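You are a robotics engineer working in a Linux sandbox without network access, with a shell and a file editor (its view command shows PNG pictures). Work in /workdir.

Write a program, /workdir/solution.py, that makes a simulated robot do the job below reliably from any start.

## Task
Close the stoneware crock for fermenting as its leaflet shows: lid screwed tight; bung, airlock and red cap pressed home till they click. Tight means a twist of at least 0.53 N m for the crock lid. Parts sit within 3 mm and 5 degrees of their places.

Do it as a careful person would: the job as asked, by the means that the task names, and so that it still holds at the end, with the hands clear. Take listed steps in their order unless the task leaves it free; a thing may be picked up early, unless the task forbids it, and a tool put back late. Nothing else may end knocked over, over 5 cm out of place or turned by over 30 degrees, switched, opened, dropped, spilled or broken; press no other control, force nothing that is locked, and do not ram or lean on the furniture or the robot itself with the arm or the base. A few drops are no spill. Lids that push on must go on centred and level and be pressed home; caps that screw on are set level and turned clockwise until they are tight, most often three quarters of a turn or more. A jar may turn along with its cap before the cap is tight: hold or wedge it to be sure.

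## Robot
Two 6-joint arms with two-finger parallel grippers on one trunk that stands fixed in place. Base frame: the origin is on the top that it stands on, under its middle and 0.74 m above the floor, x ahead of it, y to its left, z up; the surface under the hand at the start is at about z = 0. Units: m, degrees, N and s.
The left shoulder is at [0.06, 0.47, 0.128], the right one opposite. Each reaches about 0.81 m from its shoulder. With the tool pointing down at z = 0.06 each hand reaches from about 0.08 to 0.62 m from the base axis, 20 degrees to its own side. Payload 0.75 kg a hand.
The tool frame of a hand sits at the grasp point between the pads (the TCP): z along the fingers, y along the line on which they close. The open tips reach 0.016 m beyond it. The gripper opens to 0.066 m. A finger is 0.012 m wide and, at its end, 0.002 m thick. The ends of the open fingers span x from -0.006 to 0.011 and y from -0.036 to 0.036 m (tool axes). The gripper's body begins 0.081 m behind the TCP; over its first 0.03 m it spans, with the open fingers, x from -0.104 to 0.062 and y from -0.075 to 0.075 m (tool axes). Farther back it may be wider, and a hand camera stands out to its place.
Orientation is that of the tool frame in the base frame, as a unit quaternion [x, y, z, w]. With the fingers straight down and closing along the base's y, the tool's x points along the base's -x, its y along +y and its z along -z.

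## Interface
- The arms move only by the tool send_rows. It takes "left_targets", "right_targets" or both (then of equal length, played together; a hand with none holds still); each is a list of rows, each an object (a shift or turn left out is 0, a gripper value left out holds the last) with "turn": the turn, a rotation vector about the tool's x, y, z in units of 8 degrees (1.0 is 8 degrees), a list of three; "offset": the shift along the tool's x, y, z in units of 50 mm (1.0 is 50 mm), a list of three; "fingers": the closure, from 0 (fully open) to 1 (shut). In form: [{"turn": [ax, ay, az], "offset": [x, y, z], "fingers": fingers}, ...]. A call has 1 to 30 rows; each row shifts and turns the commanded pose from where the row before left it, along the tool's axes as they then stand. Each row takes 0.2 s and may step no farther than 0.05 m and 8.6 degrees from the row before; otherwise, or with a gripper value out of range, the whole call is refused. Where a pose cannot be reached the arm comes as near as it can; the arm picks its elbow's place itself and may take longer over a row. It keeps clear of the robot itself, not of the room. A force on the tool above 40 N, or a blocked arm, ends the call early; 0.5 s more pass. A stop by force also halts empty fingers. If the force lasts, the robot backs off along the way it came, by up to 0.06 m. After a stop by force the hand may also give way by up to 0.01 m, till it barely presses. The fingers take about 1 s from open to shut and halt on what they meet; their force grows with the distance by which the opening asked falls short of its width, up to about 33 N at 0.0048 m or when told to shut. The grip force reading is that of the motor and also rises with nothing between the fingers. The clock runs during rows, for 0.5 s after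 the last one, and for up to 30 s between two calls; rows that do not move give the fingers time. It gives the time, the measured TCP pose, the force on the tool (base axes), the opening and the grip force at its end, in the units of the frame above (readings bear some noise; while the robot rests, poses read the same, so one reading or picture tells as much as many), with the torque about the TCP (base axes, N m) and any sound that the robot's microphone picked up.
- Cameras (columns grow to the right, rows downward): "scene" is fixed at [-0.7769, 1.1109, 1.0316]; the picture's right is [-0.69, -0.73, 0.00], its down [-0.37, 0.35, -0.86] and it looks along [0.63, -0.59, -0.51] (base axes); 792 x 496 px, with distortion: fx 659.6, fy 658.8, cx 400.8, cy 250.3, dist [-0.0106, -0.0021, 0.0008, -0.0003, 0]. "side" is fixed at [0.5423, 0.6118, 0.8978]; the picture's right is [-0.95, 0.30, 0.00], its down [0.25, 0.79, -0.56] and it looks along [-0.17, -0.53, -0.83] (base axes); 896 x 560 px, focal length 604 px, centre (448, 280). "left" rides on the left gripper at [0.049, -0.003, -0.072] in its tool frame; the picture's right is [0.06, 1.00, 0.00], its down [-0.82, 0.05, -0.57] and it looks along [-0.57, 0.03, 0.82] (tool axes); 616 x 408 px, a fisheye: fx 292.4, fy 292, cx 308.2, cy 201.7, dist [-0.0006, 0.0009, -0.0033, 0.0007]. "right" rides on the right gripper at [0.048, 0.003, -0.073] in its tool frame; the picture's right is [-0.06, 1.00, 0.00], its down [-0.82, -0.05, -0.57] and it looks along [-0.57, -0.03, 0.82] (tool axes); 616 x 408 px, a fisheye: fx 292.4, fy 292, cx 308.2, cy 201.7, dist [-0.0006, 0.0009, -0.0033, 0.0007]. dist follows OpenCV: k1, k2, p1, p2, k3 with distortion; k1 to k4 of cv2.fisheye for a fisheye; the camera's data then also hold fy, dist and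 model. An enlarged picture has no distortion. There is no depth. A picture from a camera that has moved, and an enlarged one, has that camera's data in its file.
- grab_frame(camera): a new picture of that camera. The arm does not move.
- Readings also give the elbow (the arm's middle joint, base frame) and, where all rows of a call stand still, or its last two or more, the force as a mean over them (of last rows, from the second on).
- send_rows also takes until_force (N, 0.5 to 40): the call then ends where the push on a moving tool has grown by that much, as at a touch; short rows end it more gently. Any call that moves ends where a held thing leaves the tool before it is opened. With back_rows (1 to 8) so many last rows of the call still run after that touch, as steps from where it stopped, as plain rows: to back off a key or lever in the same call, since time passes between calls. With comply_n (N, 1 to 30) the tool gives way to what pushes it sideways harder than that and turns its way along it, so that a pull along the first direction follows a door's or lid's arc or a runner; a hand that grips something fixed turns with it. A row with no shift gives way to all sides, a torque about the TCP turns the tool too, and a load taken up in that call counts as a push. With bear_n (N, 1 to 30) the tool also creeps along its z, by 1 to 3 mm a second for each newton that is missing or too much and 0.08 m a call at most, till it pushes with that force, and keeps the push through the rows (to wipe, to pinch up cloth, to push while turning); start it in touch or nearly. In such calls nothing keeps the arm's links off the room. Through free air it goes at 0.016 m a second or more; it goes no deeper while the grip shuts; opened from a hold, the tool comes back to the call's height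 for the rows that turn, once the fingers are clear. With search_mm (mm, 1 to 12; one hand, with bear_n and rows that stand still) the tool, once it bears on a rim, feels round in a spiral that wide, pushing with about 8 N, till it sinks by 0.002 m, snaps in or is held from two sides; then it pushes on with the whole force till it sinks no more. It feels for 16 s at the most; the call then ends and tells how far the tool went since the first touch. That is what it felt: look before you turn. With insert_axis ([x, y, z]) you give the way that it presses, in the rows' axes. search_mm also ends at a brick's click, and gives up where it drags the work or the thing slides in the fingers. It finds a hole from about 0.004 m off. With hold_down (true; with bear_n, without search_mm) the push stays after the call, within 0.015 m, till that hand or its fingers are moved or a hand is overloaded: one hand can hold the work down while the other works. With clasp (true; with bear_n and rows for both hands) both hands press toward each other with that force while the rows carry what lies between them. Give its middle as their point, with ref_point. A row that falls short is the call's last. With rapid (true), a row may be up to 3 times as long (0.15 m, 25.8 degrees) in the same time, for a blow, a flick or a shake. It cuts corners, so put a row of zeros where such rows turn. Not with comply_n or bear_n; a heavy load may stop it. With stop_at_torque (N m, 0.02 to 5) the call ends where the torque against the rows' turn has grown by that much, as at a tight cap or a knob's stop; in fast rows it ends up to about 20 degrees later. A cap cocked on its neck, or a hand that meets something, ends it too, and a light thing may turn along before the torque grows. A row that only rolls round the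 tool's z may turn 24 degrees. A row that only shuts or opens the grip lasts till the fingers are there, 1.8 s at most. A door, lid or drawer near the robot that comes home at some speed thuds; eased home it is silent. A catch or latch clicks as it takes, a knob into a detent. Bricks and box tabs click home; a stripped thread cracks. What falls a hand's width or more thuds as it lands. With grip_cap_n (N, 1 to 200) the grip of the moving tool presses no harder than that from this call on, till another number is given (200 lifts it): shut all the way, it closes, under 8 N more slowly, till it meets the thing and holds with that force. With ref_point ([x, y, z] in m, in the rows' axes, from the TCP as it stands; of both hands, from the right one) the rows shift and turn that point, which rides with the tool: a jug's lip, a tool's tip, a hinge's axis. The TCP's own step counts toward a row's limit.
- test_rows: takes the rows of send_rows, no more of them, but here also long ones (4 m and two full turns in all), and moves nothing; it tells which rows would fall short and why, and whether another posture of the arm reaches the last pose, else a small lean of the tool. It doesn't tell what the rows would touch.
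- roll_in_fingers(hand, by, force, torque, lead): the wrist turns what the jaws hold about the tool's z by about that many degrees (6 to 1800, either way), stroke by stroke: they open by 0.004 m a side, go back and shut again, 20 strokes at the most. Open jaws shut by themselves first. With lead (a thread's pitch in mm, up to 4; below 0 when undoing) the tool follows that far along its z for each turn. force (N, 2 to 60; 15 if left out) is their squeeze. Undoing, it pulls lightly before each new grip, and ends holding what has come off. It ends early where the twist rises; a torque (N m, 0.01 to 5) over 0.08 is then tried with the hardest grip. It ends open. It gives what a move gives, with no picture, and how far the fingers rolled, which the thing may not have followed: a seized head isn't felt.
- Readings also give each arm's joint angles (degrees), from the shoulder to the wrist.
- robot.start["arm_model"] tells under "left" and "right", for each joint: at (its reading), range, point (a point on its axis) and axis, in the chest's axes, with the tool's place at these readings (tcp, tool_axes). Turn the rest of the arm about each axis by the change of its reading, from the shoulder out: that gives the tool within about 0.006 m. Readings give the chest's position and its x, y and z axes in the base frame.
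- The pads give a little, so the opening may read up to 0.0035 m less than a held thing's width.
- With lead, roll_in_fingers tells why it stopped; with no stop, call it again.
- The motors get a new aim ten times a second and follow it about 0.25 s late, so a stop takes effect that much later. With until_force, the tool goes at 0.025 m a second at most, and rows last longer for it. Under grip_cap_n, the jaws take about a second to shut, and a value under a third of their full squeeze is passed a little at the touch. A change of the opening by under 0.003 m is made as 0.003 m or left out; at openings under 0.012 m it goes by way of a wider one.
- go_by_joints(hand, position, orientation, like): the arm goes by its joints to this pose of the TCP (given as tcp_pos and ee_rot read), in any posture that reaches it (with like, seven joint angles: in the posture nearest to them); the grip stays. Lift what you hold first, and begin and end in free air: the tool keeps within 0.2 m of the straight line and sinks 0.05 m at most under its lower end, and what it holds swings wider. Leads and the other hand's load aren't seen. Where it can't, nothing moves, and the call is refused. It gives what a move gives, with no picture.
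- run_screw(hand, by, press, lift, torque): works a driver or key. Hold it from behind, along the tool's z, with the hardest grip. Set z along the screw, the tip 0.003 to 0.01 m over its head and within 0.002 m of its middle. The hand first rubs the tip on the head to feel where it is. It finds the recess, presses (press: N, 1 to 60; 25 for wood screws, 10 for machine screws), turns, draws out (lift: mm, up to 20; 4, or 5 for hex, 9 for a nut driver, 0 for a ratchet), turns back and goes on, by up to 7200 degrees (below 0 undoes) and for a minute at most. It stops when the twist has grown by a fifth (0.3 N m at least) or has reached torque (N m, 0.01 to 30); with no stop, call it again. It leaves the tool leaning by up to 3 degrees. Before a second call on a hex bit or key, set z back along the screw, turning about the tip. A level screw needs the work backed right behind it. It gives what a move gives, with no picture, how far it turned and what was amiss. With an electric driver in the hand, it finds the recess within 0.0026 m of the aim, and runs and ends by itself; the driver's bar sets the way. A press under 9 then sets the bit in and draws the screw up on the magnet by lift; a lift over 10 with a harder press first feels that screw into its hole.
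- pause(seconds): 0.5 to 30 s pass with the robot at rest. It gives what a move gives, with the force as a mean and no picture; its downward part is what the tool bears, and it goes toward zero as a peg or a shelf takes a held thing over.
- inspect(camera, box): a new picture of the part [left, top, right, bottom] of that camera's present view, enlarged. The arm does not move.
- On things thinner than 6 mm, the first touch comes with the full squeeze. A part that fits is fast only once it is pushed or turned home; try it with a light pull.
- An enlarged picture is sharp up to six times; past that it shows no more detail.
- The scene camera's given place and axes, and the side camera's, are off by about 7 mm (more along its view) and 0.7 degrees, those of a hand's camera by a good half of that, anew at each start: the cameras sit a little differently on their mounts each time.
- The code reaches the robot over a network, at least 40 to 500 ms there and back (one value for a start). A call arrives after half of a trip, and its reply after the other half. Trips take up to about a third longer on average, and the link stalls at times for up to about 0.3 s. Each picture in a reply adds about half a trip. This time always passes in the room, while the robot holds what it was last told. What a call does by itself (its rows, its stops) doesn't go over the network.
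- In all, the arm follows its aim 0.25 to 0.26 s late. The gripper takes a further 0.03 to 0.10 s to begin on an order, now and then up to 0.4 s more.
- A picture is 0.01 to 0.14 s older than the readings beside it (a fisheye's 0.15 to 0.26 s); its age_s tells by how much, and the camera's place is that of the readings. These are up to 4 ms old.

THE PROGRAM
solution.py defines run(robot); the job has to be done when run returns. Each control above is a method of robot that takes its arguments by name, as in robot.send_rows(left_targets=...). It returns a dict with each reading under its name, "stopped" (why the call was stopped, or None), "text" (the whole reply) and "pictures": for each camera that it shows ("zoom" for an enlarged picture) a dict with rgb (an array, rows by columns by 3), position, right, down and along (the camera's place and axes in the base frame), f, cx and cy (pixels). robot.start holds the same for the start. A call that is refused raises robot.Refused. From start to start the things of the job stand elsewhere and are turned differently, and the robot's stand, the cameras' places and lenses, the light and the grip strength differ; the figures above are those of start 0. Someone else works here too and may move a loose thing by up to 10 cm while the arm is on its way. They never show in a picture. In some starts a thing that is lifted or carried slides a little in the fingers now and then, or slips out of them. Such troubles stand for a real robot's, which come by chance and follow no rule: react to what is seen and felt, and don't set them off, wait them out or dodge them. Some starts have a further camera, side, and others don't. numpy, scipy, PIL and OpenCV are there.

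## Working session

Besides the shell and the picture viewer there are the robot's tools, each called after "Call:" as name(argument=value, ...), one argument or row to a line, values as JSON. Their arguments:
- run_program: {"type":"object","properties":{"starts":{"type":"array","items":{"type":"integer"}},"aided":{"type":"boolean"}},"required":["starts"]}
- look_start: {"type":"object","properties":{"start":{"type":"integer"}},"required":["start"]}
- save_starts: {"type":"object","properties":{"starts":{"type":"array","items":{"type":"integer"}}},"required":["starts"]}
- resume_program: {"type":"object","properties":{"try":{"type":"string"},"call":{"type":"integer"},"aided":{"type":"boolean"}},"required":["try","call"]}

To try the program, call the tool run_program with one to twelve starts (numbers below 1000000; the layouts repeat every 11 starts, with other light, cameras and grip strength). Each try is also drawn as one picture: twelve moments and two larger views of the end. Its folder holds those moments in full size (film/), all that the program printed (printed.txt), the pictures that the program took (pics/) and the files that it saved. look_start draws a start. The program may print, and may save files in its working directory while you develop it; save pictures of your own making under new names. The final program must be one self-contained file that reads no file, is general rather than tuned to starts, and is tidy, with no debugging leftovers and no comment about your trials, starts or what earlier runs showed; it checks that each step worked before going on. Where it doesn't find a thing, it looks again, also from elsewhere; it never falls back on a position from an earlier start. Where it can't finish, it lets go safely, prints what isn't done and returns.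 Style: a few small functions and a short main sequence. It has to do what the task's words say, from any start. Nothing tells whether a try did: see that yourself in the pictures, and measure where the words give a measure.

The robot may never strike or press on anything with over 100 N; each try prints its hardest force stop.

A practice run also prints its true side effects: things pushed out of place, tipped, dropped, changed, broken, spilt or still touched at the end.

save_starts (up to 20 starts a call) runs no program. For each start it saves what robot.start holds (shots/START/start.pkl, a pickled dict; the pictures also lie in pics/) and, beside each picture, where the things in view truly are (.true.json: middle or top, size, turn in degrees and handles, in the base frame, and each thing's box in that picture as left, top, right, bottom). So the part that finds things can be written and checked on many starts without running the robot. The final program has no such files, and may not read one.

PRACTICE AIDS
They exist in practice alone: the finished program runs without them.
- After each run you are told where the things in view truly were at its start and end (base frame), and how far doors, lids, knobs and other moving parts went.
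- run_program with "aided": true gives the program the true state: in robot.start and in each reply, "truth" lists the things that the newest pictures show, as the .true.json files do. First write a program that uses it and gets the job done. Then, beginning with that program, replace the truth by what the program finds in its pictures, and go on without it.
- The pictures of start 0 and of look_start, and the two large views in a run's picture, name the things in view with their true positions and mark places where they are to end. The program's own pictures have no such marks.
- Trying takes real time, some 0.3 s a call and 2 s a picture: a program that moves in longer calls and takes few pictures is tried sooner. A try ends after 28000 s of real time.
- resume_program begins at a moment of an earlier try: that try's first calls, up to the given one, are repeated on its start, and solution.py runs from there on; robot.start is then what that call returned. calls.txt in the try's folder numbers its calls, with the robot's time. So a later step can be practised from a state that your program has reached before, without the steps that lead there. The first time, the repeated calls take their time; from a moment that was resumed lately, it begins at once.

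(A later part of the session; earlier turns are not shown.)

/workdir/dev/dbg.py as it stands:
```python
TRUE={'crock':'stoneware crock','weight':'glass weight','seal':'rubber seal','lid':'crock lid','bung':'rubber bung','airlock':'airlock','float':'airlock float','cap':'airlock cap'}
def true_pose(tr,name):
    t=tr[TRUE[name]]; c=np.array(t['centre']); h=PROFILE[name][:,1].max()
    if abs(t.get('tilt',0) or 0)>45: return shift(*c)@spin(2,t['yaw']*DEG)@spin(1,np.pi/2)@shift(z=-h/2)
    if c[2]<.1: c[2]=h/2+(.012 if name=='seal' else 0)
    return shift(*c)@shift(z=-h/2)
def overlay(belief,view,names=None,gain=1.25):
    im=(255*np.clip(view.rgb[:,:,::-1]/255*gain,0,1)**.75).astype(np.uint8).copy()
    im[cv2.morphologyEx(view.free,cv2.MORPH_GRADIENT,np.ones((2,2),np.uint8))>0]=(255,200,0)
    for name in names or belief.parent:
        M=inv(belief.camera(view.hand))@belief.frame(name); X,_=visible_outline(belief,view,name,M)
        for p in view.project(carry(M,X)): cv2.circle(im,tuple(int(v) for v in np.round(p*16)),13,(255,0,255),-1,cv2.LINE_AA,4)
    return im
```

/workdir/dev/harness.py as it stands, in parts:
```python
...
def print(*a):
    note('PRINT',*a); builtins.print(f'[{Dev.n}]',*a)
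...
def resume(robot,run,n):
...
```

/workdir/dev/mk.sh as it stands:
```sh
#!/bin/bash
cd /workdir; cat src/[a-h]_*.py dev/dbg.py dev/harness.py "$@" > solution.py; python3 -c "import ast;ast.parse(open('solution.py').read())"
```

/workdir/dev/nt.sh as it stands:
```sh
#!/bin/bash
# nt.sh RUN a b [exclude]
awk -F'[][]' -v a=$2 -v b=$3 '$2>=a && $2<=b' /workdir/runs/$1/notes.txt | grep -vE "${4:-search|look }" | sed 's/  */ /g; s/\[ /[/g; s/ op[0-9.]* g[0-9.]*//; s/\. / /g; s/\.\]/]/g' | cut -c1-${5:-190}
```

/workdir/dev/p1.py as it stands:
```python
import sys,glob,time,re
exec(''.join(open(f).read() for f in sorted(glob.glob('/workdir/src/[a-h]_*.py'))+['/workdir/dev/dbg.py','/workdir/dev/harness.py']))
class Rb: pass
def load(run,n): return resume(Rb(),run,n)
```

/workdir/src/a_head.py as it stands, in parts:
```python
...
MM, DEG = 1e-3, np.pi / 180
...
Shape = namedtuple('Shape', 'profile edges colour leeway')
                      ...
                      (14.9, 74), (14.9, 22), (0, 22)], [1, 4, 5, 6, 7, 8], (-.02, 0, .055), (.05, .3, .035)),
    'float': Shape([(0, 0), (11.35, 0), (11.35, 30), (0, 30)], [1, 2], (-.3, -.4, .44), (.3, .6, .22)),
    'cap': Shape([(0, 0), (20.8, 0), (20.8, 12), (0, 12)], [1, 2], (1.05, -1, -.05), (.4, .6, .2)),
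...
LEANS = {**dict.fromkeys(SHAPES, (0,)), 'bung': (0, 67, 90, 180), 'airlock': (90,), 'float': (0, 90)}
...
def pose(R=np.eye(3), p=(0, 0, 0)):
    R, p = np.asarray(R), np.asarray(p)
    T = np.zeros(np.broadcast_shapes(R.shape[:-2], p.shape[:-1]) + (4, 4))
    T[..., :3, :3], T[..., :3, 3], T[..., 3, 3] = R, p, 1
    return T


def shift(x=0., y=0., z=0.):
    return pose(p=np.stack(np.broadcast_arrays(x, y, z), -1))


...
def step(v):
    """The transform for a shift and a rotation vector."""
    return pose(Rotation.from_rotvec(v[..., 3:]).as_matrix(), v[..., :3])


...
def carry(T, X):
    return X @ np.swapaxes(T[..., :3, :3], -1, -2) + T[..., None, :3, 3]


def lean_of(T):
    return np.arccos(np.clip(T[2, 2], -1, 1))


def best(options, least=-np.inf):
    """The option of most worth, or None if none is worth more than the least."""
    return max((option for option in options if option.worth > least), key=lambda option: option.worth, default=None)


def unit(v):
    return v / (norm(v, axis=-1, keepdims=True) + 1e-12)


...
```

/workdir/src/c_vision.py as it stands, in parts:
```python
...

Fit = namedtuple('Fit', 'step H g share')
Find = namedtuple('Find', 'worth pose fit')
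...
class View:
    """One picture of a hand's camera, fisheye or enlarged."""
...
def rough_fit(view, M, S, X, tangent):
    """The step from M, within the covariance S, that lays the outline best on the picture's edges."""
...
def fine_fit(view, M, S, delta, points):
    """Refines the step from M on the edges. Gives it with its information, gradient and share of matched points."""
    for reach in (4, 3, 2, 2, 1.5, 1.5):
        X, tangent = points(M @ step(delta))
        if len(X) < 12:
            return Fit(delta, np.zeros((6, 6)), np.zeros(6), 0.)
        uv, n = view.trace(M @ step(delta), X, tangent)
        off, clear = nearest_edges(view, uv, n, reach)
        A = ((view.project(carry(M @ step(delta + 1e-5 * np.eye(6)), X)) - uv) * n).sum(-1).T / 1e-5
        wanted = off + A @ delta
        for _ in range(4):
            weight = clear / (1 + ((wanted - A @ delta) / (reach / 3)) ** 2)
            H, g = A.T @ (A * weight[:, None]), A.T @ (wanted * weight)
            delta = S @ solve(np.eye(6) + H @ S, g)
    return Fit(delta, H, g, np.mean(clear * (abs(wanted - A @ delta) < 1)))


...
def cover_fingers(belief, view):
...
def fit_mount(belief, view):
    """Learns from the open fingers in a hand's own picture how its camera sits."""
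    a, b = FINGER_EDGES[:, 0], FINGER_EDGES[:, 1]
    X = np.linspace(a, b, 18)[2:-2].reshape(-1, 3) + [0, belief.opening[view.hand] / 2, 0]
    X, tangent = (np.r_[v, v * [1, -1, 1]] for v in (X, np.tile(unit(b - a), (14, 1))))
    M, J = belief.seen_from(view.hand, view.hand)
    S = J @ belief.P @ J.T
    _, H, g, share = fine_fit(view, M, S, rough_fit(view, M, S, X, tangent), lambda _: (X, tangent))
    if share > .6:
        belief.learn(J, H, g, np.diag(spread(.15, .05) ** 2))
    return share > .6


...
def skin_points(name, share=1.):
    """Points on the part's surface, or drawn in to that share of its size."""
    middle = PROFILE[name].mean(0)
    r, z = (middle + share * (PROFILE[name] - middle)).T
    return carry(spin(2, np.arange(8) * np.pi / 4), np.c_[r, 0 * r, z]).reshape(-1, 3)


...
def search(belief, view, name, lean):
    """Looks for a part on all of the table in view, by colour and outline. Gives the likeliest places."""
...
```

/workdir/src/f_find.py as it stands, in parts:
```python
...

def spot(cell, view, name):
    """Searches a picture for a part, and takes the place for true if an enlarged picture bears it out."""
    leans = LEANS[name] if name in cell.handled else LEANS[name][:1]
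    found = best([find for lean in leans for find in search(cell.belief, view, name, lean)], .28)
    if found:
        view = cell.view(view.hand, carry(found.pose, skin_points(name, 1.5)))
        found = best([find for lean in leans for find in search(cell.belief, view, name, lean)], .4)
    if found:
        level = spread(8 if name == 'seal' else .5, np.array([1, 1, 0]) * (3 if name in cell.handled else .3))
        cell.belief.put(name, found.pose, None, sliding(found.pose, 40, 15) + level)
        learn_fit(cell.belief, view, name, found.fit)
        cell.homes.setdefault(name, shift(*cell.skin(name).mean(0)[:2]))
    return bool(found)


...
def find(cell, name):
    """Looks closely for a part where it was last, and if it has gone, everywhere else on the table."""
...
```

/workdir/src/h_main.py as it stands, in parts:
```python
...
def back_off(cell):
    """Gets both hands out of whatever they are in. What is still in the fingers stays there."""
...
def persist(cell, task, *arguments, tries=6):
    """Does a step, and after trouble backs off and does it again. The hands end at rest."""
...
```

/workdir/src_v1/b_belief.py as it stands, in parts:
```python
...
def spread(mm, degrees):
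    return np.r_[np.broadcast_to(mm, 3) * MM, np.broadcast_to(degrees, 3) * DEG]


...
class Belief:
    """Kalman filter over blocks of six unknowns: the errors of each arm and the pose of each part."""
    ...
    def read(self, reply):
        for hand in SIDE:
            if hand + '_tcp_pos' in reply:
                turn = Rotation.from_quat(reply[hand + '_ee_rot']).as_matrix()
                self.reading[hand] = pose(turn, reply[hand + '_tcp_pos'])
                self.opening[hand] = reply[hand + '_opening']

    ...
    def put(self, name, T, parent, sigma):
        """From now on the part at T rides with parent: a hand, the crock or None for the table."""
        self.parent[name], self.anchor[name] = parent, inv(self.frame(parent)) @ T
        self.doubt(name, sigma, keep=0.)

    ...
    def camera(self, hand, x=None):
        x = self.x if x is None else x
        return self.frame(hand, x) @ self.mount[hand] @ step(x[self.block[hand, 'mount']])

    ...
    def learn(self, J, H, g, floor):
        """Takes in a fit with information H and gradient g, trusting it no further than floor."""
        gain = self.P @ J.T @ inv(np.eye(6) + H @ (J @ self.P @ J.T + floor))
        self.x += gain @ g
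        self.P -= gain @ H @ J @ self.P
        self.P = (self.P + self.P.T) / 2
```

View /workdir/dev/pics/m.png

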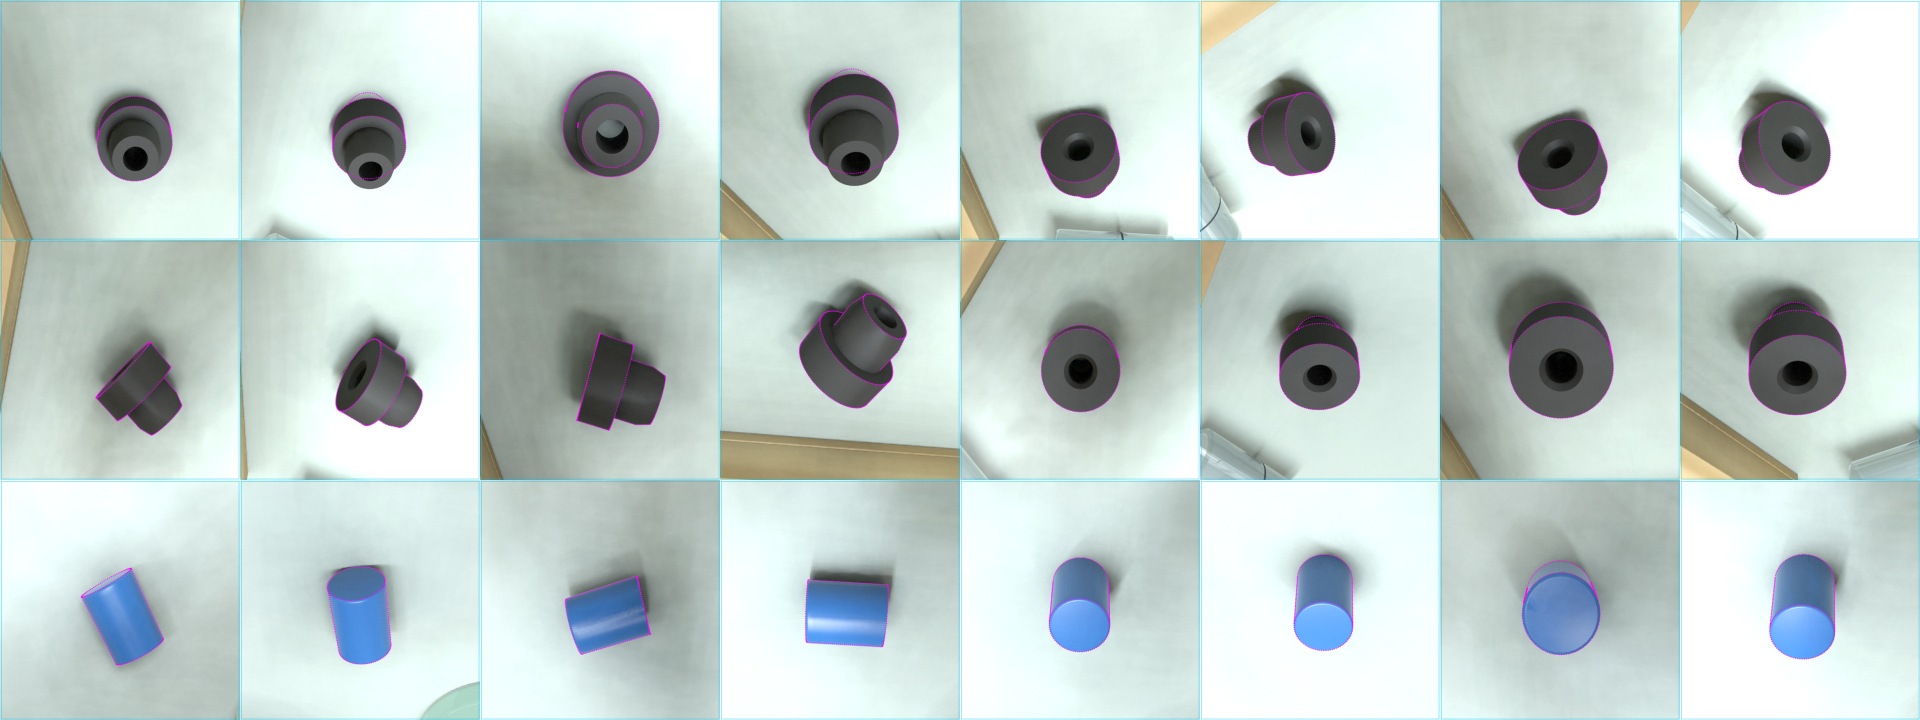

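```bash
cd /workdir && python3 - <<'EOF'
def sub(path, old, new):
    s=open(path).read(); assert s.count(old)==1,(path,old,s.count(old)); open(path,'w').write(s.replace(old,new))
sub('src/c_vision.py',"'step H g share')","'step H g share count')")
sub('src/c_vision.py',"np.zeros(6), 0.)","np.zeros(6), 0., 0)")
sub('src/c_vision.py',"(abs(wanted - A @ delta) < 1)))","(abs(wanted - A @ delta) < 1)), len(X))")
sub('src/c_vision.py','''    _, H, g, share = fine_fit(view, M, S, rough_fit(view, M, S, X, tangent), lambda _: (X, tangent))
    if share > .6:
        belief.learn(J, H, g, np.diag(spread(.15, .05) ** 2))
    return share > .6
''','''    fit = fine_fit(view, M, S, rough_fit(view, M, S, X, tangent), lambda _: (X, tangent))
    if fit.share > .6:
        belief.learn(J, fit.H, fit.g, np.diag(spread(.15, .05) ** 2))
''')
sub('src/f_find.py','''    leans = LEANS[name] if name in cell.handled else LEANS[name][:1]
    found = best([find for lean in leans for find in search(cell.belief, view, name, lean)], .28)
    if found:
        view = cell.view(view.hand, carry(found.pose, skin_points(name, 1.5)))
        found = best([find for lean in leans for find in search(cell.belief, view, name, lean)], .4)
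''','''    found = pick_out(cell, view, name, .28)
    if found:
        view = cell.view(view.hand, carry(found.pose, skin_points(name, 1.5)))
        found = pick_out(cell, view, name, .4)
''')
sub('src/f_find.py','''def spot(''','''def pick_out(cell, view, name, least):
    """The find that explains most edges. A part that a hand has been at may have fallen over."""
    leans = LEANS[name] if name in cell.handled else LEANS[name][:1]
    finds = filter(None, [best(search(cell.belief, view, name, lean), least) for lean in leans])
    return max(finds, key=lambda find: find.fit.count * (find.fit.share - .5), default=None)


def spot(''')
EOF
cat > dev/e18.py <<'EOF'
RUN,CALL='031_start30',175
def main(robot):
    cell=resume(robot,RUN,CALL); cell.handled|={'bung','float'}
    for task in ((put_on,'weight'),(put_on,'seal'),(put_on,'lid'),(screw_lid,),(put_on,'bung'),(press_home,'bung'),(put_on,'airlock'),(press_home,'airlock'),(put_on,'float'),(put_on,'cap'),(press_home,'cap')):
        persist(cell,*task)
EOF
python3 - <<'EOF'
import pickle
log=pickle.load(open('/workdir/runs/031_start30/log.pkl','rb')); print(len(log), [ (i,l[0]) for i,l in enumerate(log) if 172<i<178])
EOF
sed -n 150,158p runs/031_start30/calls.txt | cut -c1-120; tail -2 runs/031_start30/calls.txt | cut -c1-100; head -3 runs/031_start30/calls.txt | cut -c1-100
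```

```text
238 [(173, 'send_rows'), (174, 'send_rows'), (175, 'grab_frame'), (176, 'send_rows'), (177, 'send_rows')]
150 262.5 s send_rows
151 266.1 s send_rows
152 267.2 s pause
153 267.3 s grab_frame
154 269.8 s inspect
155 276.2 s send_rows
156 278.1 s send_rows
157 283.6 s send_rows
158 284.6 s pause
236 419.9 s inspect
237 424.8 s send_rows
1 5.1 s send_rows
2 9.9 s send_rows
3 13.1 s send_rows
```

```bash
cd /workdir && dev/mk.sh dev/e18.py
```

```text
(no output)
```

Call:
resume_program(
  try="031_start30",
  call=175,
  aided=true,
)

```text
start 30: the program crashed; ended at 1789 s after 768 calls; force stops 0; side effects: none; picture: runs/032_start30/film.png
truly, at the start (base frame, m): stoneware crock middle [0.312, 0.045, 0.081], turned -92.0 degrees; glass weight middle [0.249, 0.194, 0.017], turned -98.0 degrees; rubber seal middle [0.388, 0.24, 0.015], turned -104.0 degrees; airlock float middle [0.158, 0.14, 0.015], turned 23.0 degrees; crock lid middle [0.378, -0.191, 0.022], turned -152.0 degrees; rubber bung middle [0.176, -0.17, 0.013], turned -153.0 degrees; airlock middle [0.17, -0.086, 0.017], turned -18.0 degrees; airlock cap middle [0.193, -0.333, 0.006], turned -103.0 degrees; airlock holder middle [0.25, -0.18, 0.013], turned -90.0 degrees; seal rest middle [0.388, 0.24, 0.006], turned -104.0 degrees; fermenting crock leaflet middle [0.582, 0.296, 0.133], turned -91.0 degrees; light switch rocker middle [0.684, 0.15, 0.453], turned to 7.0 degrees (shut -7.0, open 7.0)
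truly, at the end (base frame, m): stoneware crock middle [0.311, 0.046, 0.081], turned -92.0 degrees; glass weight middle [0.311, 0.046, 0.139], turned -138.0 degrees; airlock float middle [0.312, 0.046, 0.255], turned -84.0 degrees; crock lid middle [0.311, 0.046, 0.17], turned -150.0 degrees; rubber bung middle [0.311, 0.046, 0.191], turned 119.0 degrees; airlock middle [0.311, 0.046, 0.222], turned -154.0 degrees; airlock cap middle [0.193, -0.333, 0.006], turned -103.0 degrees; airlock holder middle [0.253, -0.175, 0.013], turned -91.0 degrees; seal rest middle [0.387, 0.242, 0.006], turned -103.0 degrees; lemon quarter middle [0.171, -0.625, 0.019], turned -38.0 degrees; lemon quarter middle [0.074, -0.62, 0.019], turned -55.0 degrees; lemon board middle [0.12, -0.655, 0.005], turned -90.0 degrees; lemon quarter middle [0.163, -0.7, 0.019], turned -63.0 degrees; fermenting crock leaflet middle [0.582, 0.296, 0.133], turned -91.0 degrees
truly, parts that move: light switch rocker turns from -7 (shut) to 7 (open) degrees: 7 at the start, 7 to 7 on the way, 7 at the end
[411] Trouble: no clear way for the right hand.
[436] Trouble: the bung lay awkwardly and has to be taken anew.
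[615] Trouble: the float does not sit right.
[712] Trouble: not found: float.
[810] Trouble: not found: float.
[819] Trouble: the float is not where it was.
[836] Trouble: the float is not where it was.
[943] Trouble: not found: float.
Traceback (most recent call last):
  File "solution.py", line 1390, in run
    try: main(robot)
         ~~~~^^^^^^^
  File "solution.py", line 1396, in main
    persist(cell,*task)
    ~~~~~~~^^^^^^^^^^^^
  File "solution.py", line 1226, in persist
    raise Trouble('it failed again and again')
<run_path>.Trouble: it failed again and again
```

```bash
cd /workdir && dev/nt.sh 032_start30 385 625 "look|push" 190 | head -70
```

```text
[395] grasp lid miss[0.6 0.2 -0.2 0.3 0.2 -0.1] F[4.6 -11 0.3] M[15 10 4]
[397] stopped: stopped in row 4 (left hand): the torque grew by the amount asked; the commanded pose is now the measured one
[397] turn_lid 10 True lid[0 0 170] t0 y-149 crock[311 46 81] t0 y-92 F[-3.4 7.6 -2.1] M[-7 -1 -51]
[399] turn_lid 0 False lid[0 0 170] t0 y-148 crock[311 46 81] t0 y-92 F[0 -5.2 36.1] M[29 11 33]
[400] turn_lid 1 False lid[0 0 170] t0 y-149 crock[311 46 81] t0 y-92 F[0.2 -6.3 37.5] M[31 6 54]
[401] turn_lid 2 False lid[0 0 170] t0 y-150 crock[311 46 81] t0 y-92 F[0 -9.4 38.3] M[87 11 83]
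[402] relax [0.2 3 2.6 -1.2 -1 4.5] F[-3.3 5.7 -0.2] M[-39 3 40] c[311,46,81]t0
[404] let_go lid[0 0 170] t0 y-150 crock[311 46 81] t0 y-92 F[-4.7 10.8 -6 ] M[-17 0 -6]
[409] seated True bel[-1.3 0.1 170.4] tilt[-0.1 -0 ] | true lid[0 0 170] t0 y-150
[411] TIGHT GOAL right -41.9
[411] PRINT Trouble: no clear way for the right hand.
[415] search bung 0 right wide 0.82 share 0.87 at [176.6 -171.9 5.4] axis [-0 -0.1 1 ] off [-0.4 2.1 -7.6] axis.true 0.1
[415] search bung 67 right wide 0.71 share 0.77 at [175 -168.1 11.7] axis [0.2 -0.9 0.4] off [-2 5.9 -1.3] axis.true 0.5
[415] search bung 90 right wide 0.69 share 0.81 at [176.8 -169.1 14.5] axis [-0 -1 0.1] off [-0.2 4.9 1.5] axis.true 0.7
[415] search bung 180 right wide 0.81 share 0.93 at [176.6 -171.8 17 ] axis [0 0 -1] off [-0.4 2.2 4 ] axis.true -0.0
[416] search bung 0 right zoom 0.61 share 0.79 at [177 -174.4 8.2] axis [-0 -0 1] off [0 -0.4 -4.8] axis.true 0.0
[416] search bung 67 right zoom 0.47 share 0.58 at [177.9 -168.4 13.1] axis [-0.1 -0.9 0.4] off [0.9 5.6 0.1] axis.true 0.7
[416] search bung 90 right zoom 0.40 share 0.54 at [177.1 -172.7 19.8] axis [-0 -1 0.1] off [0.1 1.3 6.8] axis.true 0.7
[416] search bung 180 right zoom 0.62 share 0.98 at [177 -174.4 21.5] axis [0 0 -1] off [-0 -0.4 8.5] axis.true -0.0
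[417] plan_grip ===== bung right tilt 135 worth -0.74 STOP [369.1 -182.1 14.6] axis [0.7 -0.7 0 ]
[427] grasp bung miss[0.2 0.7 0.6 0.7 -0.2 0.1] F[-0.3 -2.5 5.4] M[-16 3 -1]
[430] take bel[-134.8 -218.4 63.5] tilt[-0.2 -0.4] | true bung[-136 -224 60] t180 y-131 F[-0.4 1.3 -5.6] M[22 -6 2]
[436] let_go bung[71 -242 15] t90 y44 crock[311 46 81] t0 y-92 F[0.2 0.7 -4.9] M[16 -8 16]
[436] set_down bung[71 -242 15] t90 y44
[436] PRINT Trouble: the bung lay awkwardly and has to be taken anew.
[443] search bung 0 right wide 0.46 share 0.51 at [635.2 158.9 13.1] axis [-0 0 1] off [253.2 354.9 -1.9] axis.true -0.0
[443] search bung 67 right wide 0.53 share 0.65 at [572.2 156.5 12.2] axis [-0.6 -0.7 0.4] off [190.2 352.5 -2.8] axis.true -0.9
[443] search bung 90 right wide 0.96 share 0.98 at [381.3 -195.3 14.2] axis [0.7 -0.7 0 ] off [-0.7 0.7 -0.8] axis.true 0.0
[443] search bung 180 right wide 0.41 share 0.51 at [576.1 167.7 10.4] axis [-0 0 -1] off [194.1 363.7 -4.6] axis.true -0.0
[444] search bung 0 right zoom 0.34 share 0.35 at [378.8 -199.2 18.8] axis [-0.1 -0.1 1 ] off [-3.2 -3.2 3.8] axis.true -0.1
[444] search bung 67 right zoom 0.33 share 0.34 at [382.6 -195 6.7] axis [0.2 -0.9 0.5] off [0.6 1 -8.3] axis.true -0.5
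[444] search bung 90 right zoom 0.85 share 0.87 at [379.4 -196.3 18.5] axis [0.7 -0.7 0 ] off [-2.6 -0.3 3.5] axis.true 0.0
[444] search bung 180 right zoom 0.28 share 0.28 at [382.7 -194.7 12.6] axis [0.1 0.1 -1 ] off [0.7 1.3 -2.4] axis.true 0.1
[445] plan_grip ===== bung right tilt 55 worth 0.36 
[455] grasp bung miss[0.8 0 0.7 -0.2 -0.3 -0.7] F[-2.3 -2.2 5.2] M[-5 2 6]
[458] take bel[70.3 -240.6 62 ] tilt[37.8 -43 ] | true bung[68 -243 59] t90 y41 F[6 2.7 -3.7] M[10 -20 -8]
[469] align bel[1.2 1.5 210.5] tilt[-1.5 -0.3] | true bung[2 2 211] t2 y120 F[-5.1 -7.1 -2.5] M[6 5 -2]
[473] lower bel[-0.4 0.6 199 ] tilt[0.1 0.1] | true bung[0 1 199] t0 y120 F[2.3 0.9 6.1] M[-19 7 13]
[478] heard: snap
[479] relax [0.1 3.1 1.1 -1.2 1.6 0.2] F[3 1.9 10.3] M[2 17 17] c[311,46,81]t0 b[0,0,191]t0
[481] let_go bung[0 0 191] t0 y120 crock[311 46 81] t0 y-92 F[0.1 -0.4 -6.4] M[20 -6 -7]
[490] search airlock 90 right wide 0.67 share 0.69 at [169 -84.4 12.2] axis [0.9 -0.3 -0 ] off [-1 1.6 -4.8] axis.true 1.0
[491] search airlock 90 right zoom 0.75 share 0.80 at [168.6 -84.9 17.4] axis [1 -0.3 -0 ] off [-1.4 1.1 0.4] axis.true 1.0
[492] plan_grip ===== airlock right tilt 55 worth 0.33 
[503] grasp airlock miss[-1.5 -1.8 0 -0.4 0 -0.8] F[1.3 0.2 2 ] M[-12 13 15]
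[506] take bel[-142.8 -132.9 64.2] tilt[53.9 -19.4] | true airlock[-143 -133 64] t91 y57 F[2.3 3.3 -5.5] M[15 -11 -16]
[515] align bel[-1.3 0.8 248.5] tilt[-0.6 -0.9] | true airlock[-1 1 249] t1 y-154 F[1.4 -0.9 1 ] M[5 2 7]
[517] lower bel[0.1 0.1 237.1] tilt[-0.1 0.2] | true airlock[0 0 238] t1 y-155 F[1.1 0.4 2.9] M[8 -3 12]
[520] heard: snap
[521] relax [0.1 1.2 0.9 1.2 0.7 0.2] F[-3.5 -3 10.7] M[-18 2 -19] c[311,46,81]t0 b[1,0,191]t0 a[1,0,222]t1
[522] heard: pop
[524] let_go airlock[1 0 223] t0 y-153 crock[311 46 81] t0 y-92 F[-0.1 1.8 -3.7] M[-12 13 -16]
[527] seated True bel[-0.3 0.3 222.2] tilt[-0 -0.1] | true airlock[1 0 223] t0 y-153
[541] grasp airlock miss[-0.1 -0 2.9 0.1 -0.4 0.5] F[4.3 2.6 6.6] M[-20 8 21]
[546] heard: snap
[547] relax [0.2 3.8 1.4 -3 0 0.3] F[0.2 -1.6 4.7] M[1 -13 -5] c[311,46,81]t0 b[0,0,191]t0 a[0,0,222]t0
[549] let_go airlock[0 0 222] t0 y-154 crock[311 46 81] t0 y-92 F[-1.5 -1.6 -5 ] M[14 -8 -16]
[553] search float 0 left wide 0.53 share 0.62 at [154.7 141.3 15.2] axis [0 0.1 1 ] off [-5.3 1.3 4.2] axis.true 0.1
[553] search float 90 left wide 0.85 share 0.98 at [159.1 140.2 7.9] axis [-1 -0 -0] off [-0.9 0.2 -3.1] axis.true 0.0
[554] search float 0 left zoom 0.27 share 0.43 at [155.8 146.1 21.3] axis [0 0.1 1 ] off [-4.2 6.1 10.3] axis.true 0.1
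[554] search float 90 left zoom 0.82 share 0.95 at [159.5 140.5 8.9] axis [1 0 0] off [-0.5 0.5 -2.1] axis.true -0.0
[555] plan_grip ===== float left tilt -80 worth 0.11 
[566] grasp float miss[0.6 0.8 0.4 -0.6 -0.2 0.7] F[-1.4 4.8 0.5] M[-10 0 1]
[569] take bel[-153.6 94.2 58.2] tilt[57.2 -1.2] | true float[-153 95 60] t90 y89 F[0 -0.4 -5.8] M[-15 -3 3]
[587] align bel[-0.8 -0.9 280.8] tilt[-0.4 -0.7] | true float[1 0 282] t178 y-83 F[-7.4 6.1 -2.1] M[-8 5 -5]
[599] lower bel[-0.1 -0.4 258.8] tilt[0.4 0.3] | true float[1 0 259] t180 y-84 F[2.8 -0.9 2.9] M[6 1 -18]
[601] let_go float[1 0 255] t180 y-84 crock[311 46 81] t0 y-92 F[-0.1 -0.9 -4.1] M[8 -13 15]
[615] PRINT Trouble: the float does not sit right.
[625] search float 0 left wide 0.21 share 0.72 at [600.4 113.6 9.8] axis [-0 0.1 1 ] off [288.4 67.6 -245.2] axis.true -0.1
[625] search float 90 left wide 0.21 share 0.70 at [595.5 115.2 11.9] axis [-1 0.3 0 ] off [283.5 69.2 -243.1] axis.true -0.4
```

```bash
cd /workdir && ls runs/032_start30/ | grep -E "o(5[5-9]|60|61)" | tr '\n' ' '; ls runs/032_start30/pics | grep -E "^(55|56|58|60|61)" | grep png | tr '\n' ' '
```

```text
o559.jpg o562.jpg o569.jpg o575.jpg o576.jpg o582.jpg o583.jpg o586.jpg o587.jpg o603.jpg o604.jpg o608.jpg o609.jpg o614.jpg o615.jpg 550_right.png 553_zoom.png 560_right.png 565_left.png 566_right.png 569_zoom.png 581_zoom.png 582_zoom.png 588_right.png 609_left.png 610_zoom.png 615_left.png 618_zoom.png 
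```

```bash
cd /workdir/dev && python3 mont.py 4 400 400 ../runs/032_start30/o{559,562,582,583,586,603,604,609}.jpg
```

```text
(no output)
```

View /workdir/pics/m.png

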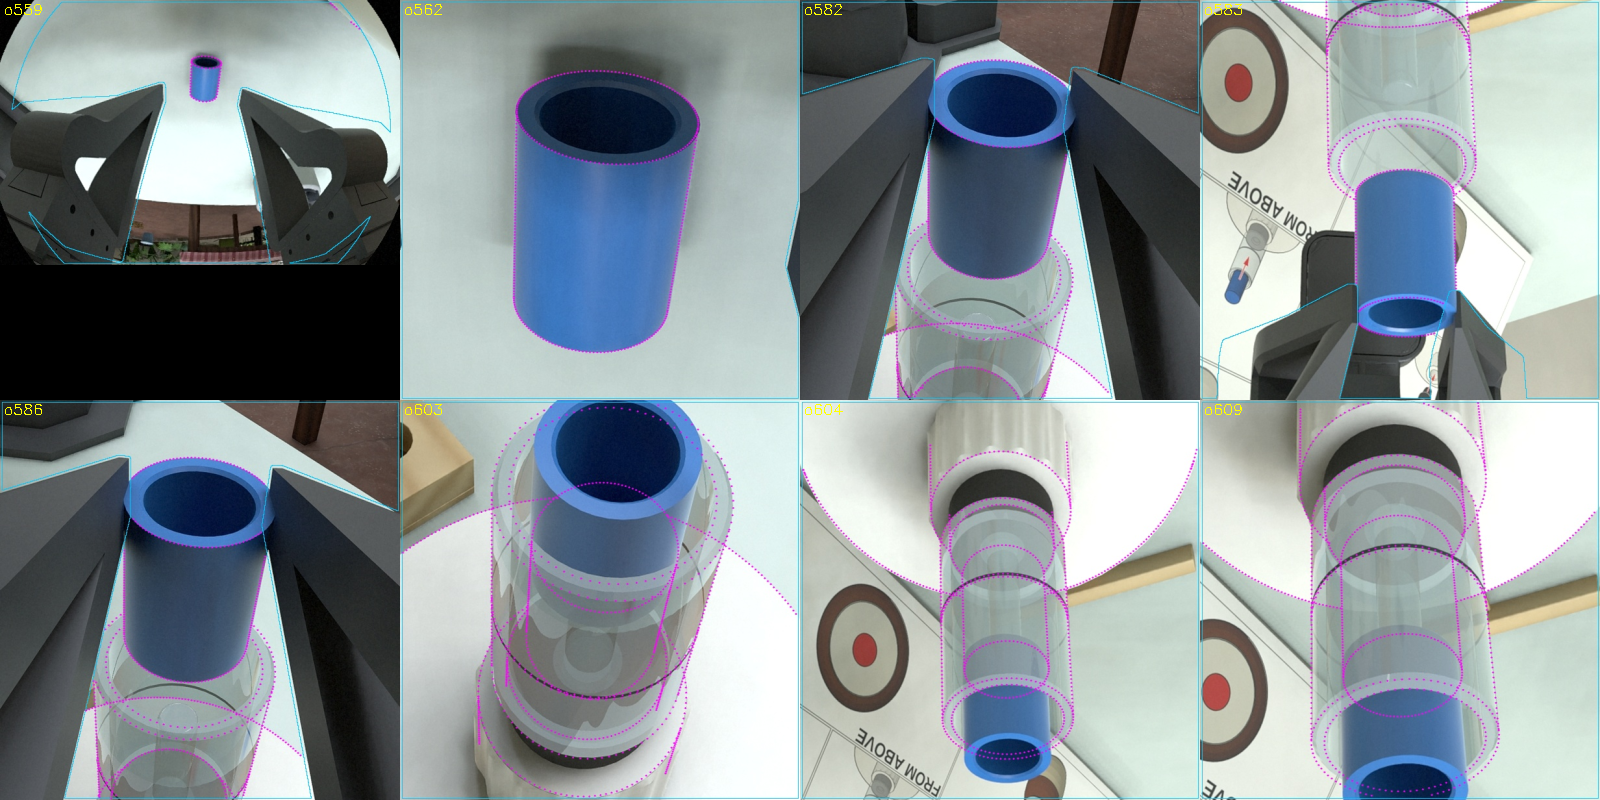

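```bash
cd /workdir && python3 - <<'EOF'
def sub(path, old, new):
    s=open(path).read(); assert s.count(old)==1,(path,old,s.count(old)); open(path,'w').write(s.replace(old,new))
sub('src/a_head.py',"""Shape([(0, 0), (11.35, 0), (11.35, 30), (0, 30)], [1, 2], (-.3, -.4, .44), (.3, .6, .22)),""","""Shape([(0, 28), (8.3, 28), (8.3, 0), (11.35, 0), (11.35, 30), (0, 30)],
                   [2, 3, 4], (-.3, -.4, .44), (.3, .6, .22)),""")
sub('src/f_find.py','''    """The find that explains most edges. A part that a hand has been at may have fallen over."""
    leans = LEANS[name] if name in cell.handled else LEANS[name][:1]
    finds = filter(None, [best(search(cell.belief, view, name, lean), least) for lean in leans])
    return max(finds, key=lambda find: find.fit.count * (find.fit.share - .5), default=None)
''','''    """The likeliest find. A part that a hand has been at may have fallen: it lies as explains most edges."""
    leans = LEANS[name] if name in cell.handled else LEANS[name][:1]
    finds = [find for lean in leans for find in search(cell.belief, view, name, lean) if find.worth > least]
    if len(leans) > 1:
        finds = [find._replace(worth=find.worth * find.fit.count * (find.fit.share - .5)) for find in finds]
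    return best(finds)
''')
EOF
cat > dev/t8.py <<'EOF'
exec(open('/workdir/dev/p1.py').read())
class C: handled={'bung','float'}
S=[s for f in sorted(glob.glob('/workdir/runs/031_start30/shots_*.pkl')) for s in pickle.load(open(f,'rb'))]
import json
from PIL import Image
log=pickle.load(open('/workdir/runs/032_start30/log.pkl','rb'))
for s in S:
    if s['tag']=='up' and s['name']=='bung' or s['tag'] in('62',) or s['tag']=='90' and s['name']=='bung': continue
    b=Belief.__new__(Belief); vars(b).update(pickle.loads(s['belief'])); name=s['name']; del b.parent[name]; C.belief=b
    line=f"{name} {s['tag']} t{s['truth']['tilt']}"
    v=View(s['hand'],s['zoom']); cover_fingers(b,v)
    for k in range(3):
        r=pick_out(C,v,name,.4)
        if r: T=r.pose@step(r.fit.step); line+=f" -> lean {lean_of(T)/DEG:.0f} dot {T[:3,2]@s['T'][:3,2]:.1f} {r.fit.share:.2f} n{r.fit.count}"
    line+=f" endview {np.degrees(np.arcsin(unit(inv(inv(b.camera(v.hand))@s['T']@shift(z=.015))[:3,3])[2])):.0f}"
    builtins.print(line,flush=True)
EOF
python3 dev/t8.py
```

```text
bung 180 t180 -> lean 180 dot 1.0 0.89 n311 -> lean 180 dot 1.0 0.89 n311 -> lean 180 dot 1.0 0.89 n311 endview -65
bung 180 t180 -> lean 179 dot 1.0 0.97 n281 -> lean 179 dot 1.0 0.97 n281 -> lean 179 dot 1.0 0.97 n281 endview -50
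bung 180 t180 -> lean 180 dot 1.0 0.97 n367 -> lean 180 dot 1.0 0.96 n367 -> lean 180 dot 1.0 0.97 n367 endview -77
bung 180 t180 -> lean 180 dot 1.0 0.94 n341 -> lean 180 dot 1.0 0.94 n341 -> lean 180 dot 1.0 0.94 n341 endview -50
float 90 t90 -> lean 91 dot 1.0 0.88 n190 -> lean 91 dot 1.0 0.89 n190 -> lean 93 dot 1.0 0.76 n189 endview 7
float 90 t90 -> lean 92 dot 1.0 0.83 n187 -> lean 92 dot 1.0 0.83 n187 -> lean 92 dot 1.0 0.83 n187 endview 34
float 90 t90 -> lean 89 dot 1.0 0.83 n249 -> lean 89 dot 1.0 0.83 n249 -> lean 89 dot 1.0 0.83 n249 endview -7
float 90 t90 -> lean 90 dot 1.0 0.73 n156 -> lean 91 dot 1.0 0.76 n156 -> lean 91 dot 1.0 0.74 n156 endview -0
float up t0 -> lean 0 dot 1.0 0.90 n194 -> lean 0 dot 1.0 0.90 n194 -> lean 0 dot 1.0 0.90 n194 endview 59
float up t0 -> lean 0 dot 1.0 0.96 n190 -> lean 0 dot 1.0 0.96 n190 -> lean 0 dot 1.0 0.96 n190 endview 54
float up t0 -> lean 0 dot 1.0 0.90 n225 -> lean 0 dot 1.0 0.91 n225 -> lean 8 dot 1.0 0.98 n190 endview 81
float up t0 -> lean 0 dot 1.0 0.93 n202 -> lean 0 dot 1.0 0.92 n202 -> lean 0 dot 1.0 0.92 n202 endview 55
```

```bash
cd /workdir && dev/nt.sh 029_start37 343 353 "xxx" 150; cat > dev/e19.py <<'EOF'
RUN,CALL='029_start37',349
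def main(robot):
    cell=resume(robot,RUN,CALL); cell.handled|={'airlock'}; cell.belief.put('airlock',shift(.23,-.18,.017),None,spread(50,0)); back_off(cell)
    for task in ((put_on,'airlock'),(press_home,'airlock'),(put_on,'float'),(put_on,'cap'),(press_home,'cap')):
        persist(cell,*task)
EOF
dev/mk.sh dev/e19.py; grep -n "not seen over\|not where" runs/02[589]*/notes.txt | cut -c1-120
```

```text
[343] grasp airlock miss[0.3 0.2 -0.1 0.5 -0.2 0.4] F[-2.3 -5.8 0 ] M[21 -3 4]
[344] stopped: stopped in row 7 (right hand): the held thing left the tool; the commanded pose is now the measured one
[344] PRINT Trouble: stopped in row 7 (right hand): the held thing left the tool; the commanded pose is now the measured one.
[352] search airlock right wide 0.47 share 0.56 at [199.3 -157.2 14.8] axis [-0.2 1 -0 ] off [-1.7 1.8 -3.2] axis.true -0.0
[353] search airlock right zoom 0.50 share 0.60 at [199.2 -158 17.4] axis [-0.2 1 -0 ] off [-1.8 1 -0.6] axis.true -0.0
runs/025_start12/notes.txt:169:[358] PRINT Trouble: the float is not where it was.
runs/025_start13/notes.txt:225:[474] PRINT Trouble: the airlock is not where it was.
runs/025_start16/notes.txt:27:[48] PRINT Trouble: the weight is not where it was.
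runs/028_start18/notes.txt:64:[138] PRINT Trouble: the lid is not where it was.
runs/028_start20/notes.txt:73:[151] PRINT Trouble: the lid is not where it was.
runs/028_start21/notes.txt:25:[72] PRINT Trouble: the weight is not where it was.
runs/029_start28/notes.txt:33:[74] PRINT Trouble: the weight was not seen over the crock.
runs/029_start29/notes.txt:61:[134] PRINT Trouble: the lid is not where it was.
runs/029_start34/notes.txt:75:[169] PRINT Trouble: the lid is not where it was.
runs/029_start35/notes.txt:156:[347] PRINT Trouble: the float is not where it was.
runs/029_start36/notes.txt:148:[315] PRINT Trouble: the airlock is not where it was.
runs/029_start37/notes.txt:22:[45] PRINT Trouble: the weight is not where it was.
runs/029_start37/notes.txt:86:[218] PRINT Trouble: the lid is not where it was.
runs/029_start39/notes.txt:32:[67] PRINT Trouble: the weight was not seen over the crock.
```

Call:
resume_program(
  try="029_start37",
  call=349,
  aided=true,
)

```text
start 37: the program ran to its end; ended at 990 s after 196 calls; force stops 0; side effects: none; picture: runs/033_start37/film.png
truly, at the start (base frame, m): stoneware crock middle [0.252, -0.05, 0.081], turned -180.0 degrees; glass weight middle [0.233, 0.141, 0.017], turned -95.0 degrees; rubber seal middle [0.396, 0.204, 0.015], turned -80.0 degrees; airlock float middle [0.14, 0.241, 0.015], turned 164.0 degrees; crock lid middle [0.437, -0.11, 0.022], turned -88.0 degrees; rubber bung middle [0.424, 0.08, 0.013], turned 82.0 degrees; airlock middle [0.236, -0.183, 0.017], turned 99.0 degrees; airlock cap middle [0.371, -0.387, 0.006], turned -104.0 degrees; airlock holder middle [0.3, -0.23, 0.013], turned -90.0 degrees; seal rest middle [0.396, 0.204, 0.006], turned -80.0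 degrees; fermenting crock leaflet middle [0.629, 0.24, 0.133], turned -90.0 degrees
truly, at the end (base frame, m): stoneware crock middle [0.252, -0.05, 0.081], turned -180.0 degrees; glass weight middle [0.253, -0.05, 0.139], turned -67.0 degrees; rubber seal middle [0.253, -0.05, 0.161], turned -129.0 degrees; airlock float middle [0.252, -0.05, 0.228], turned -133.0 degrees; crock lid middle [0.252, -0.05, 0.17], turned -79.0 degrees; rubber bung middle [0.252, -0.05, 0.191], turned 42.0 degrees; airlock middle [0.252, -0.05, 0.222], turned -137.0 degrees; airlock cap middle [0.252, -0.05, 0.256], turned -5.0 degrees; airlock holder middle [0.3, -0.23, 0.013], turned -90.0 degrees; seal rest middle [0.396, 0.204, 0.006], turned -80.0 degrees; lemon quarter middle [0.221, -0.675, 0.019], turned -38.0 degrees; lemon quarter middle [0.124, -0.67, 0.019], turned -55.0 degrees
truly, parts that move: light switch rocker turns from -7 (shut) to 7 (open) degrees: 7 at the start, 7 to 7 on the way, 7 at the end
[377] Trouble: the airlock lay awkwardly and has to be taken anew.
```

```bash
cd /workdir && dev/nt.sh 029_start28 60 90 "xxx" 150 | grep -v search; dev/nt.sh 029_start39 58 70 "xxx" 150| grep -v search; for r in "028_start18 132 139" "028_start20 146 152" "029_start29 129 135" "029_start34 164 170" "029_start37 212 219"; do echo $r; dev/nt.sh $r "xxx" 130 | grep -v "turn_lid\|relax"; done
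```

```text
[60] look right seal:0.67 weight:0.77
[60] take bel[-172 181.5 69.3] tilt[0.7 0 ] | true weight[-173 180 69] t0 y-175 F[0.9 1.2 -5.6] M[4 -2 -1]
[64] look left crock:0.74 cap:0.96 lid:0.84 weight:0.78
[65] look right crock!:0.33 seal:0.86 weight:0.72
[73] look left zoom crock!:0.48 lid:0.85 weight:0.82
[74] look right zoom crock!:0.49 weight:0.73
[74] PRINT Trouble: the weight was not seen over the crock.
[81] look left crock:0.65 cap:0.96 lid:0.82 weight:0.92
[82] look right crock!:0.40 seal:0.86 weight:0.81
[85] look left zoom crock!:0.49 lid:0.89 weight:0.79
[86] look right zoom crock:0.52 weight:0.74
[86] align bel[0.2 -0.7 185.4] tilt[0.3 -0.5] | true weight[-1 -1 185] t1 y155 F[9.7 10.3 1.8] M[-18 11 -3]
[62] look left crock:0.62 cap:0.89 lid:0.73 weight:0.84
[63] look right crock:0.56 seal:0.95 weight:0.89
[66] look left zoom crock!:0.43 lid:0.85 weight:0.64
[67] look right zoom crock!:0.43 weight:0.87
[67] PRINT Trouble: the weight was not seen over the crock.
028_start18 132 139
[132] search lid right zoom 0.65 share 0.79 at [500.2 -155.3 22.8] axis [-0 -0 1] off [-0.8 2.7 0.8] axis.true 1.0
[133] plan_grip ===== lid right tilt 30 worth 0.74
[135] MOVED lid [0.501, -0.158, 0.022] -> [0.546, -0.182, 0.022] tilt 0
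[136] MOVED lid [0.546, -0.182, 0.022] -> [0.57, -0.195, 0.022] tilt 0
[138] look right lid!:0.08
[138] PRINT Trouble: the lid is not where it was.
028_start20 146 152
[146] search lid right zoom 0.70 share 0.79 at [421.6 -210.2 22.8] axis [-0 -0 1] off [2.6 1.8 0.8] axis.true 1.0
[147] plan_grip ===== lid right tilt 15 worth 1.05
[149] MOVED lid [0.419, -0.212, 0.022] -> [0.463, -0.177, 0.022] tilt 0
[150] MOVED lid [0.463, -0.177, 0.022] -> [0.469, -0.171, 0.022] tilt 0
[151] look right lid!:0.10
[151] PRINT Trouble: the lid is not where it was.
029_start29 129 135
[129] plan_grip ===== lid right tilt 30 worth 0.74
[131] MOVED lid [0.501, -0.158, 0.022] -> [0.53, -0.218, 0.022] tilt 0
[132] MOVED lid [0.53, -0.218, 0.022] -> [0.543, -0.243, 0.022] tilt 0
[134] look right lid!:0.03
[134] PRINT Trouble: the lid is not where it was.
029_start34 164 170
[164] plan_grip ===== lid right tilt 20 worth 1.01
[166] MOVED lid [0.557, -0.197, 0.022] -> [0.538, -0.252, 0.022] tilt 0
[169] look right lid!:0.08
[169] PRINT Trouble: the lid is not where it was.
029_start37 212 219
[212] let_go lid[0 0 173] t0 y172 crock[252 -50 81] t0 y-180 F[-1.1 -2.5 -5.7] M[16 -15 3]
[215] look right bung:0.89 lid:0.57
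[218] look right zoom bung:0.90 airlock:0.62 lid!:0.49
[218] PRINT Trouble: the lid is not where it was.
```

```bash
cd /workdir/dev && python3 mont.py 3 520 420 ../runs/029_start28/o0{65,73,74}.jpg ../runs/029_start39/o06{6,7}.jpg ../runs/029_start37/o218.jpg; cd ..; cat > dev/sh.py <<'EOF'
import re,glob,sys,collections,numpy as np
S=collections.defaultdict(list)
for f in [f for p in sys.argv[1:] for f in glob.glob(f'/workdir/runs/{p}*/notes.txt')]:
    for l in open(f):
        if ' look ' in l:
            for n,s in re.findall(r'(\w+)!?:([\d.]+)',l): S[n,'zoom' in l].append(float(s))
for k in sorted(S): print(k,len(S[k]),np.histogram(S[k],[0,.2,.3,.4,.45,.5,.55,.6,.7,1.01])[0])
EOF
python3 dev/sh.py 025 028 029
```

```text
('airlock', False) 308 [  1   5   7   3  18  33  44 100  97]
('airlock', True) 412 [  2   0   3   1   8  22  41 122 213]
('bung', False) 298 [  3   2  30  28  24  21  15  14 161]
('bung', True) 437 [  1  11  27  22  29  35  25  54 233]
('cap', False) 327 [  2   1   1   1   0   2   6   7 307]
('cap', True) 269 [  0   0   0   0   4   2   8  72 183]
('crock', False) 239 [  2   0   4   5   6  12  25  58 127]
('crock', True) 261 [ 0  2  4 15 17 23 26 93 81]
('float', False) 255 [  2   4   7   5   8   6  12  20 191]
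('float', True) 305 [  2   8  18  26  28  24  26  42 131]
('lid', False) 557 [  7   4   5   3   6  15  28 158 331]
('lid', True) 697 [  1   0   8   5  10  11  20 124 518]
('seal', False) 198 [  2   0   0   0   0   0   2  34 160]
('seal', True) 178 [  2   1   1   1   1   4  11  52 105]
('weight', False) 129 [  3   0   0   0   1   0   3  11 111]
('weight', True) 222 [  0   0   1   0   0   1   0  12 208]
```

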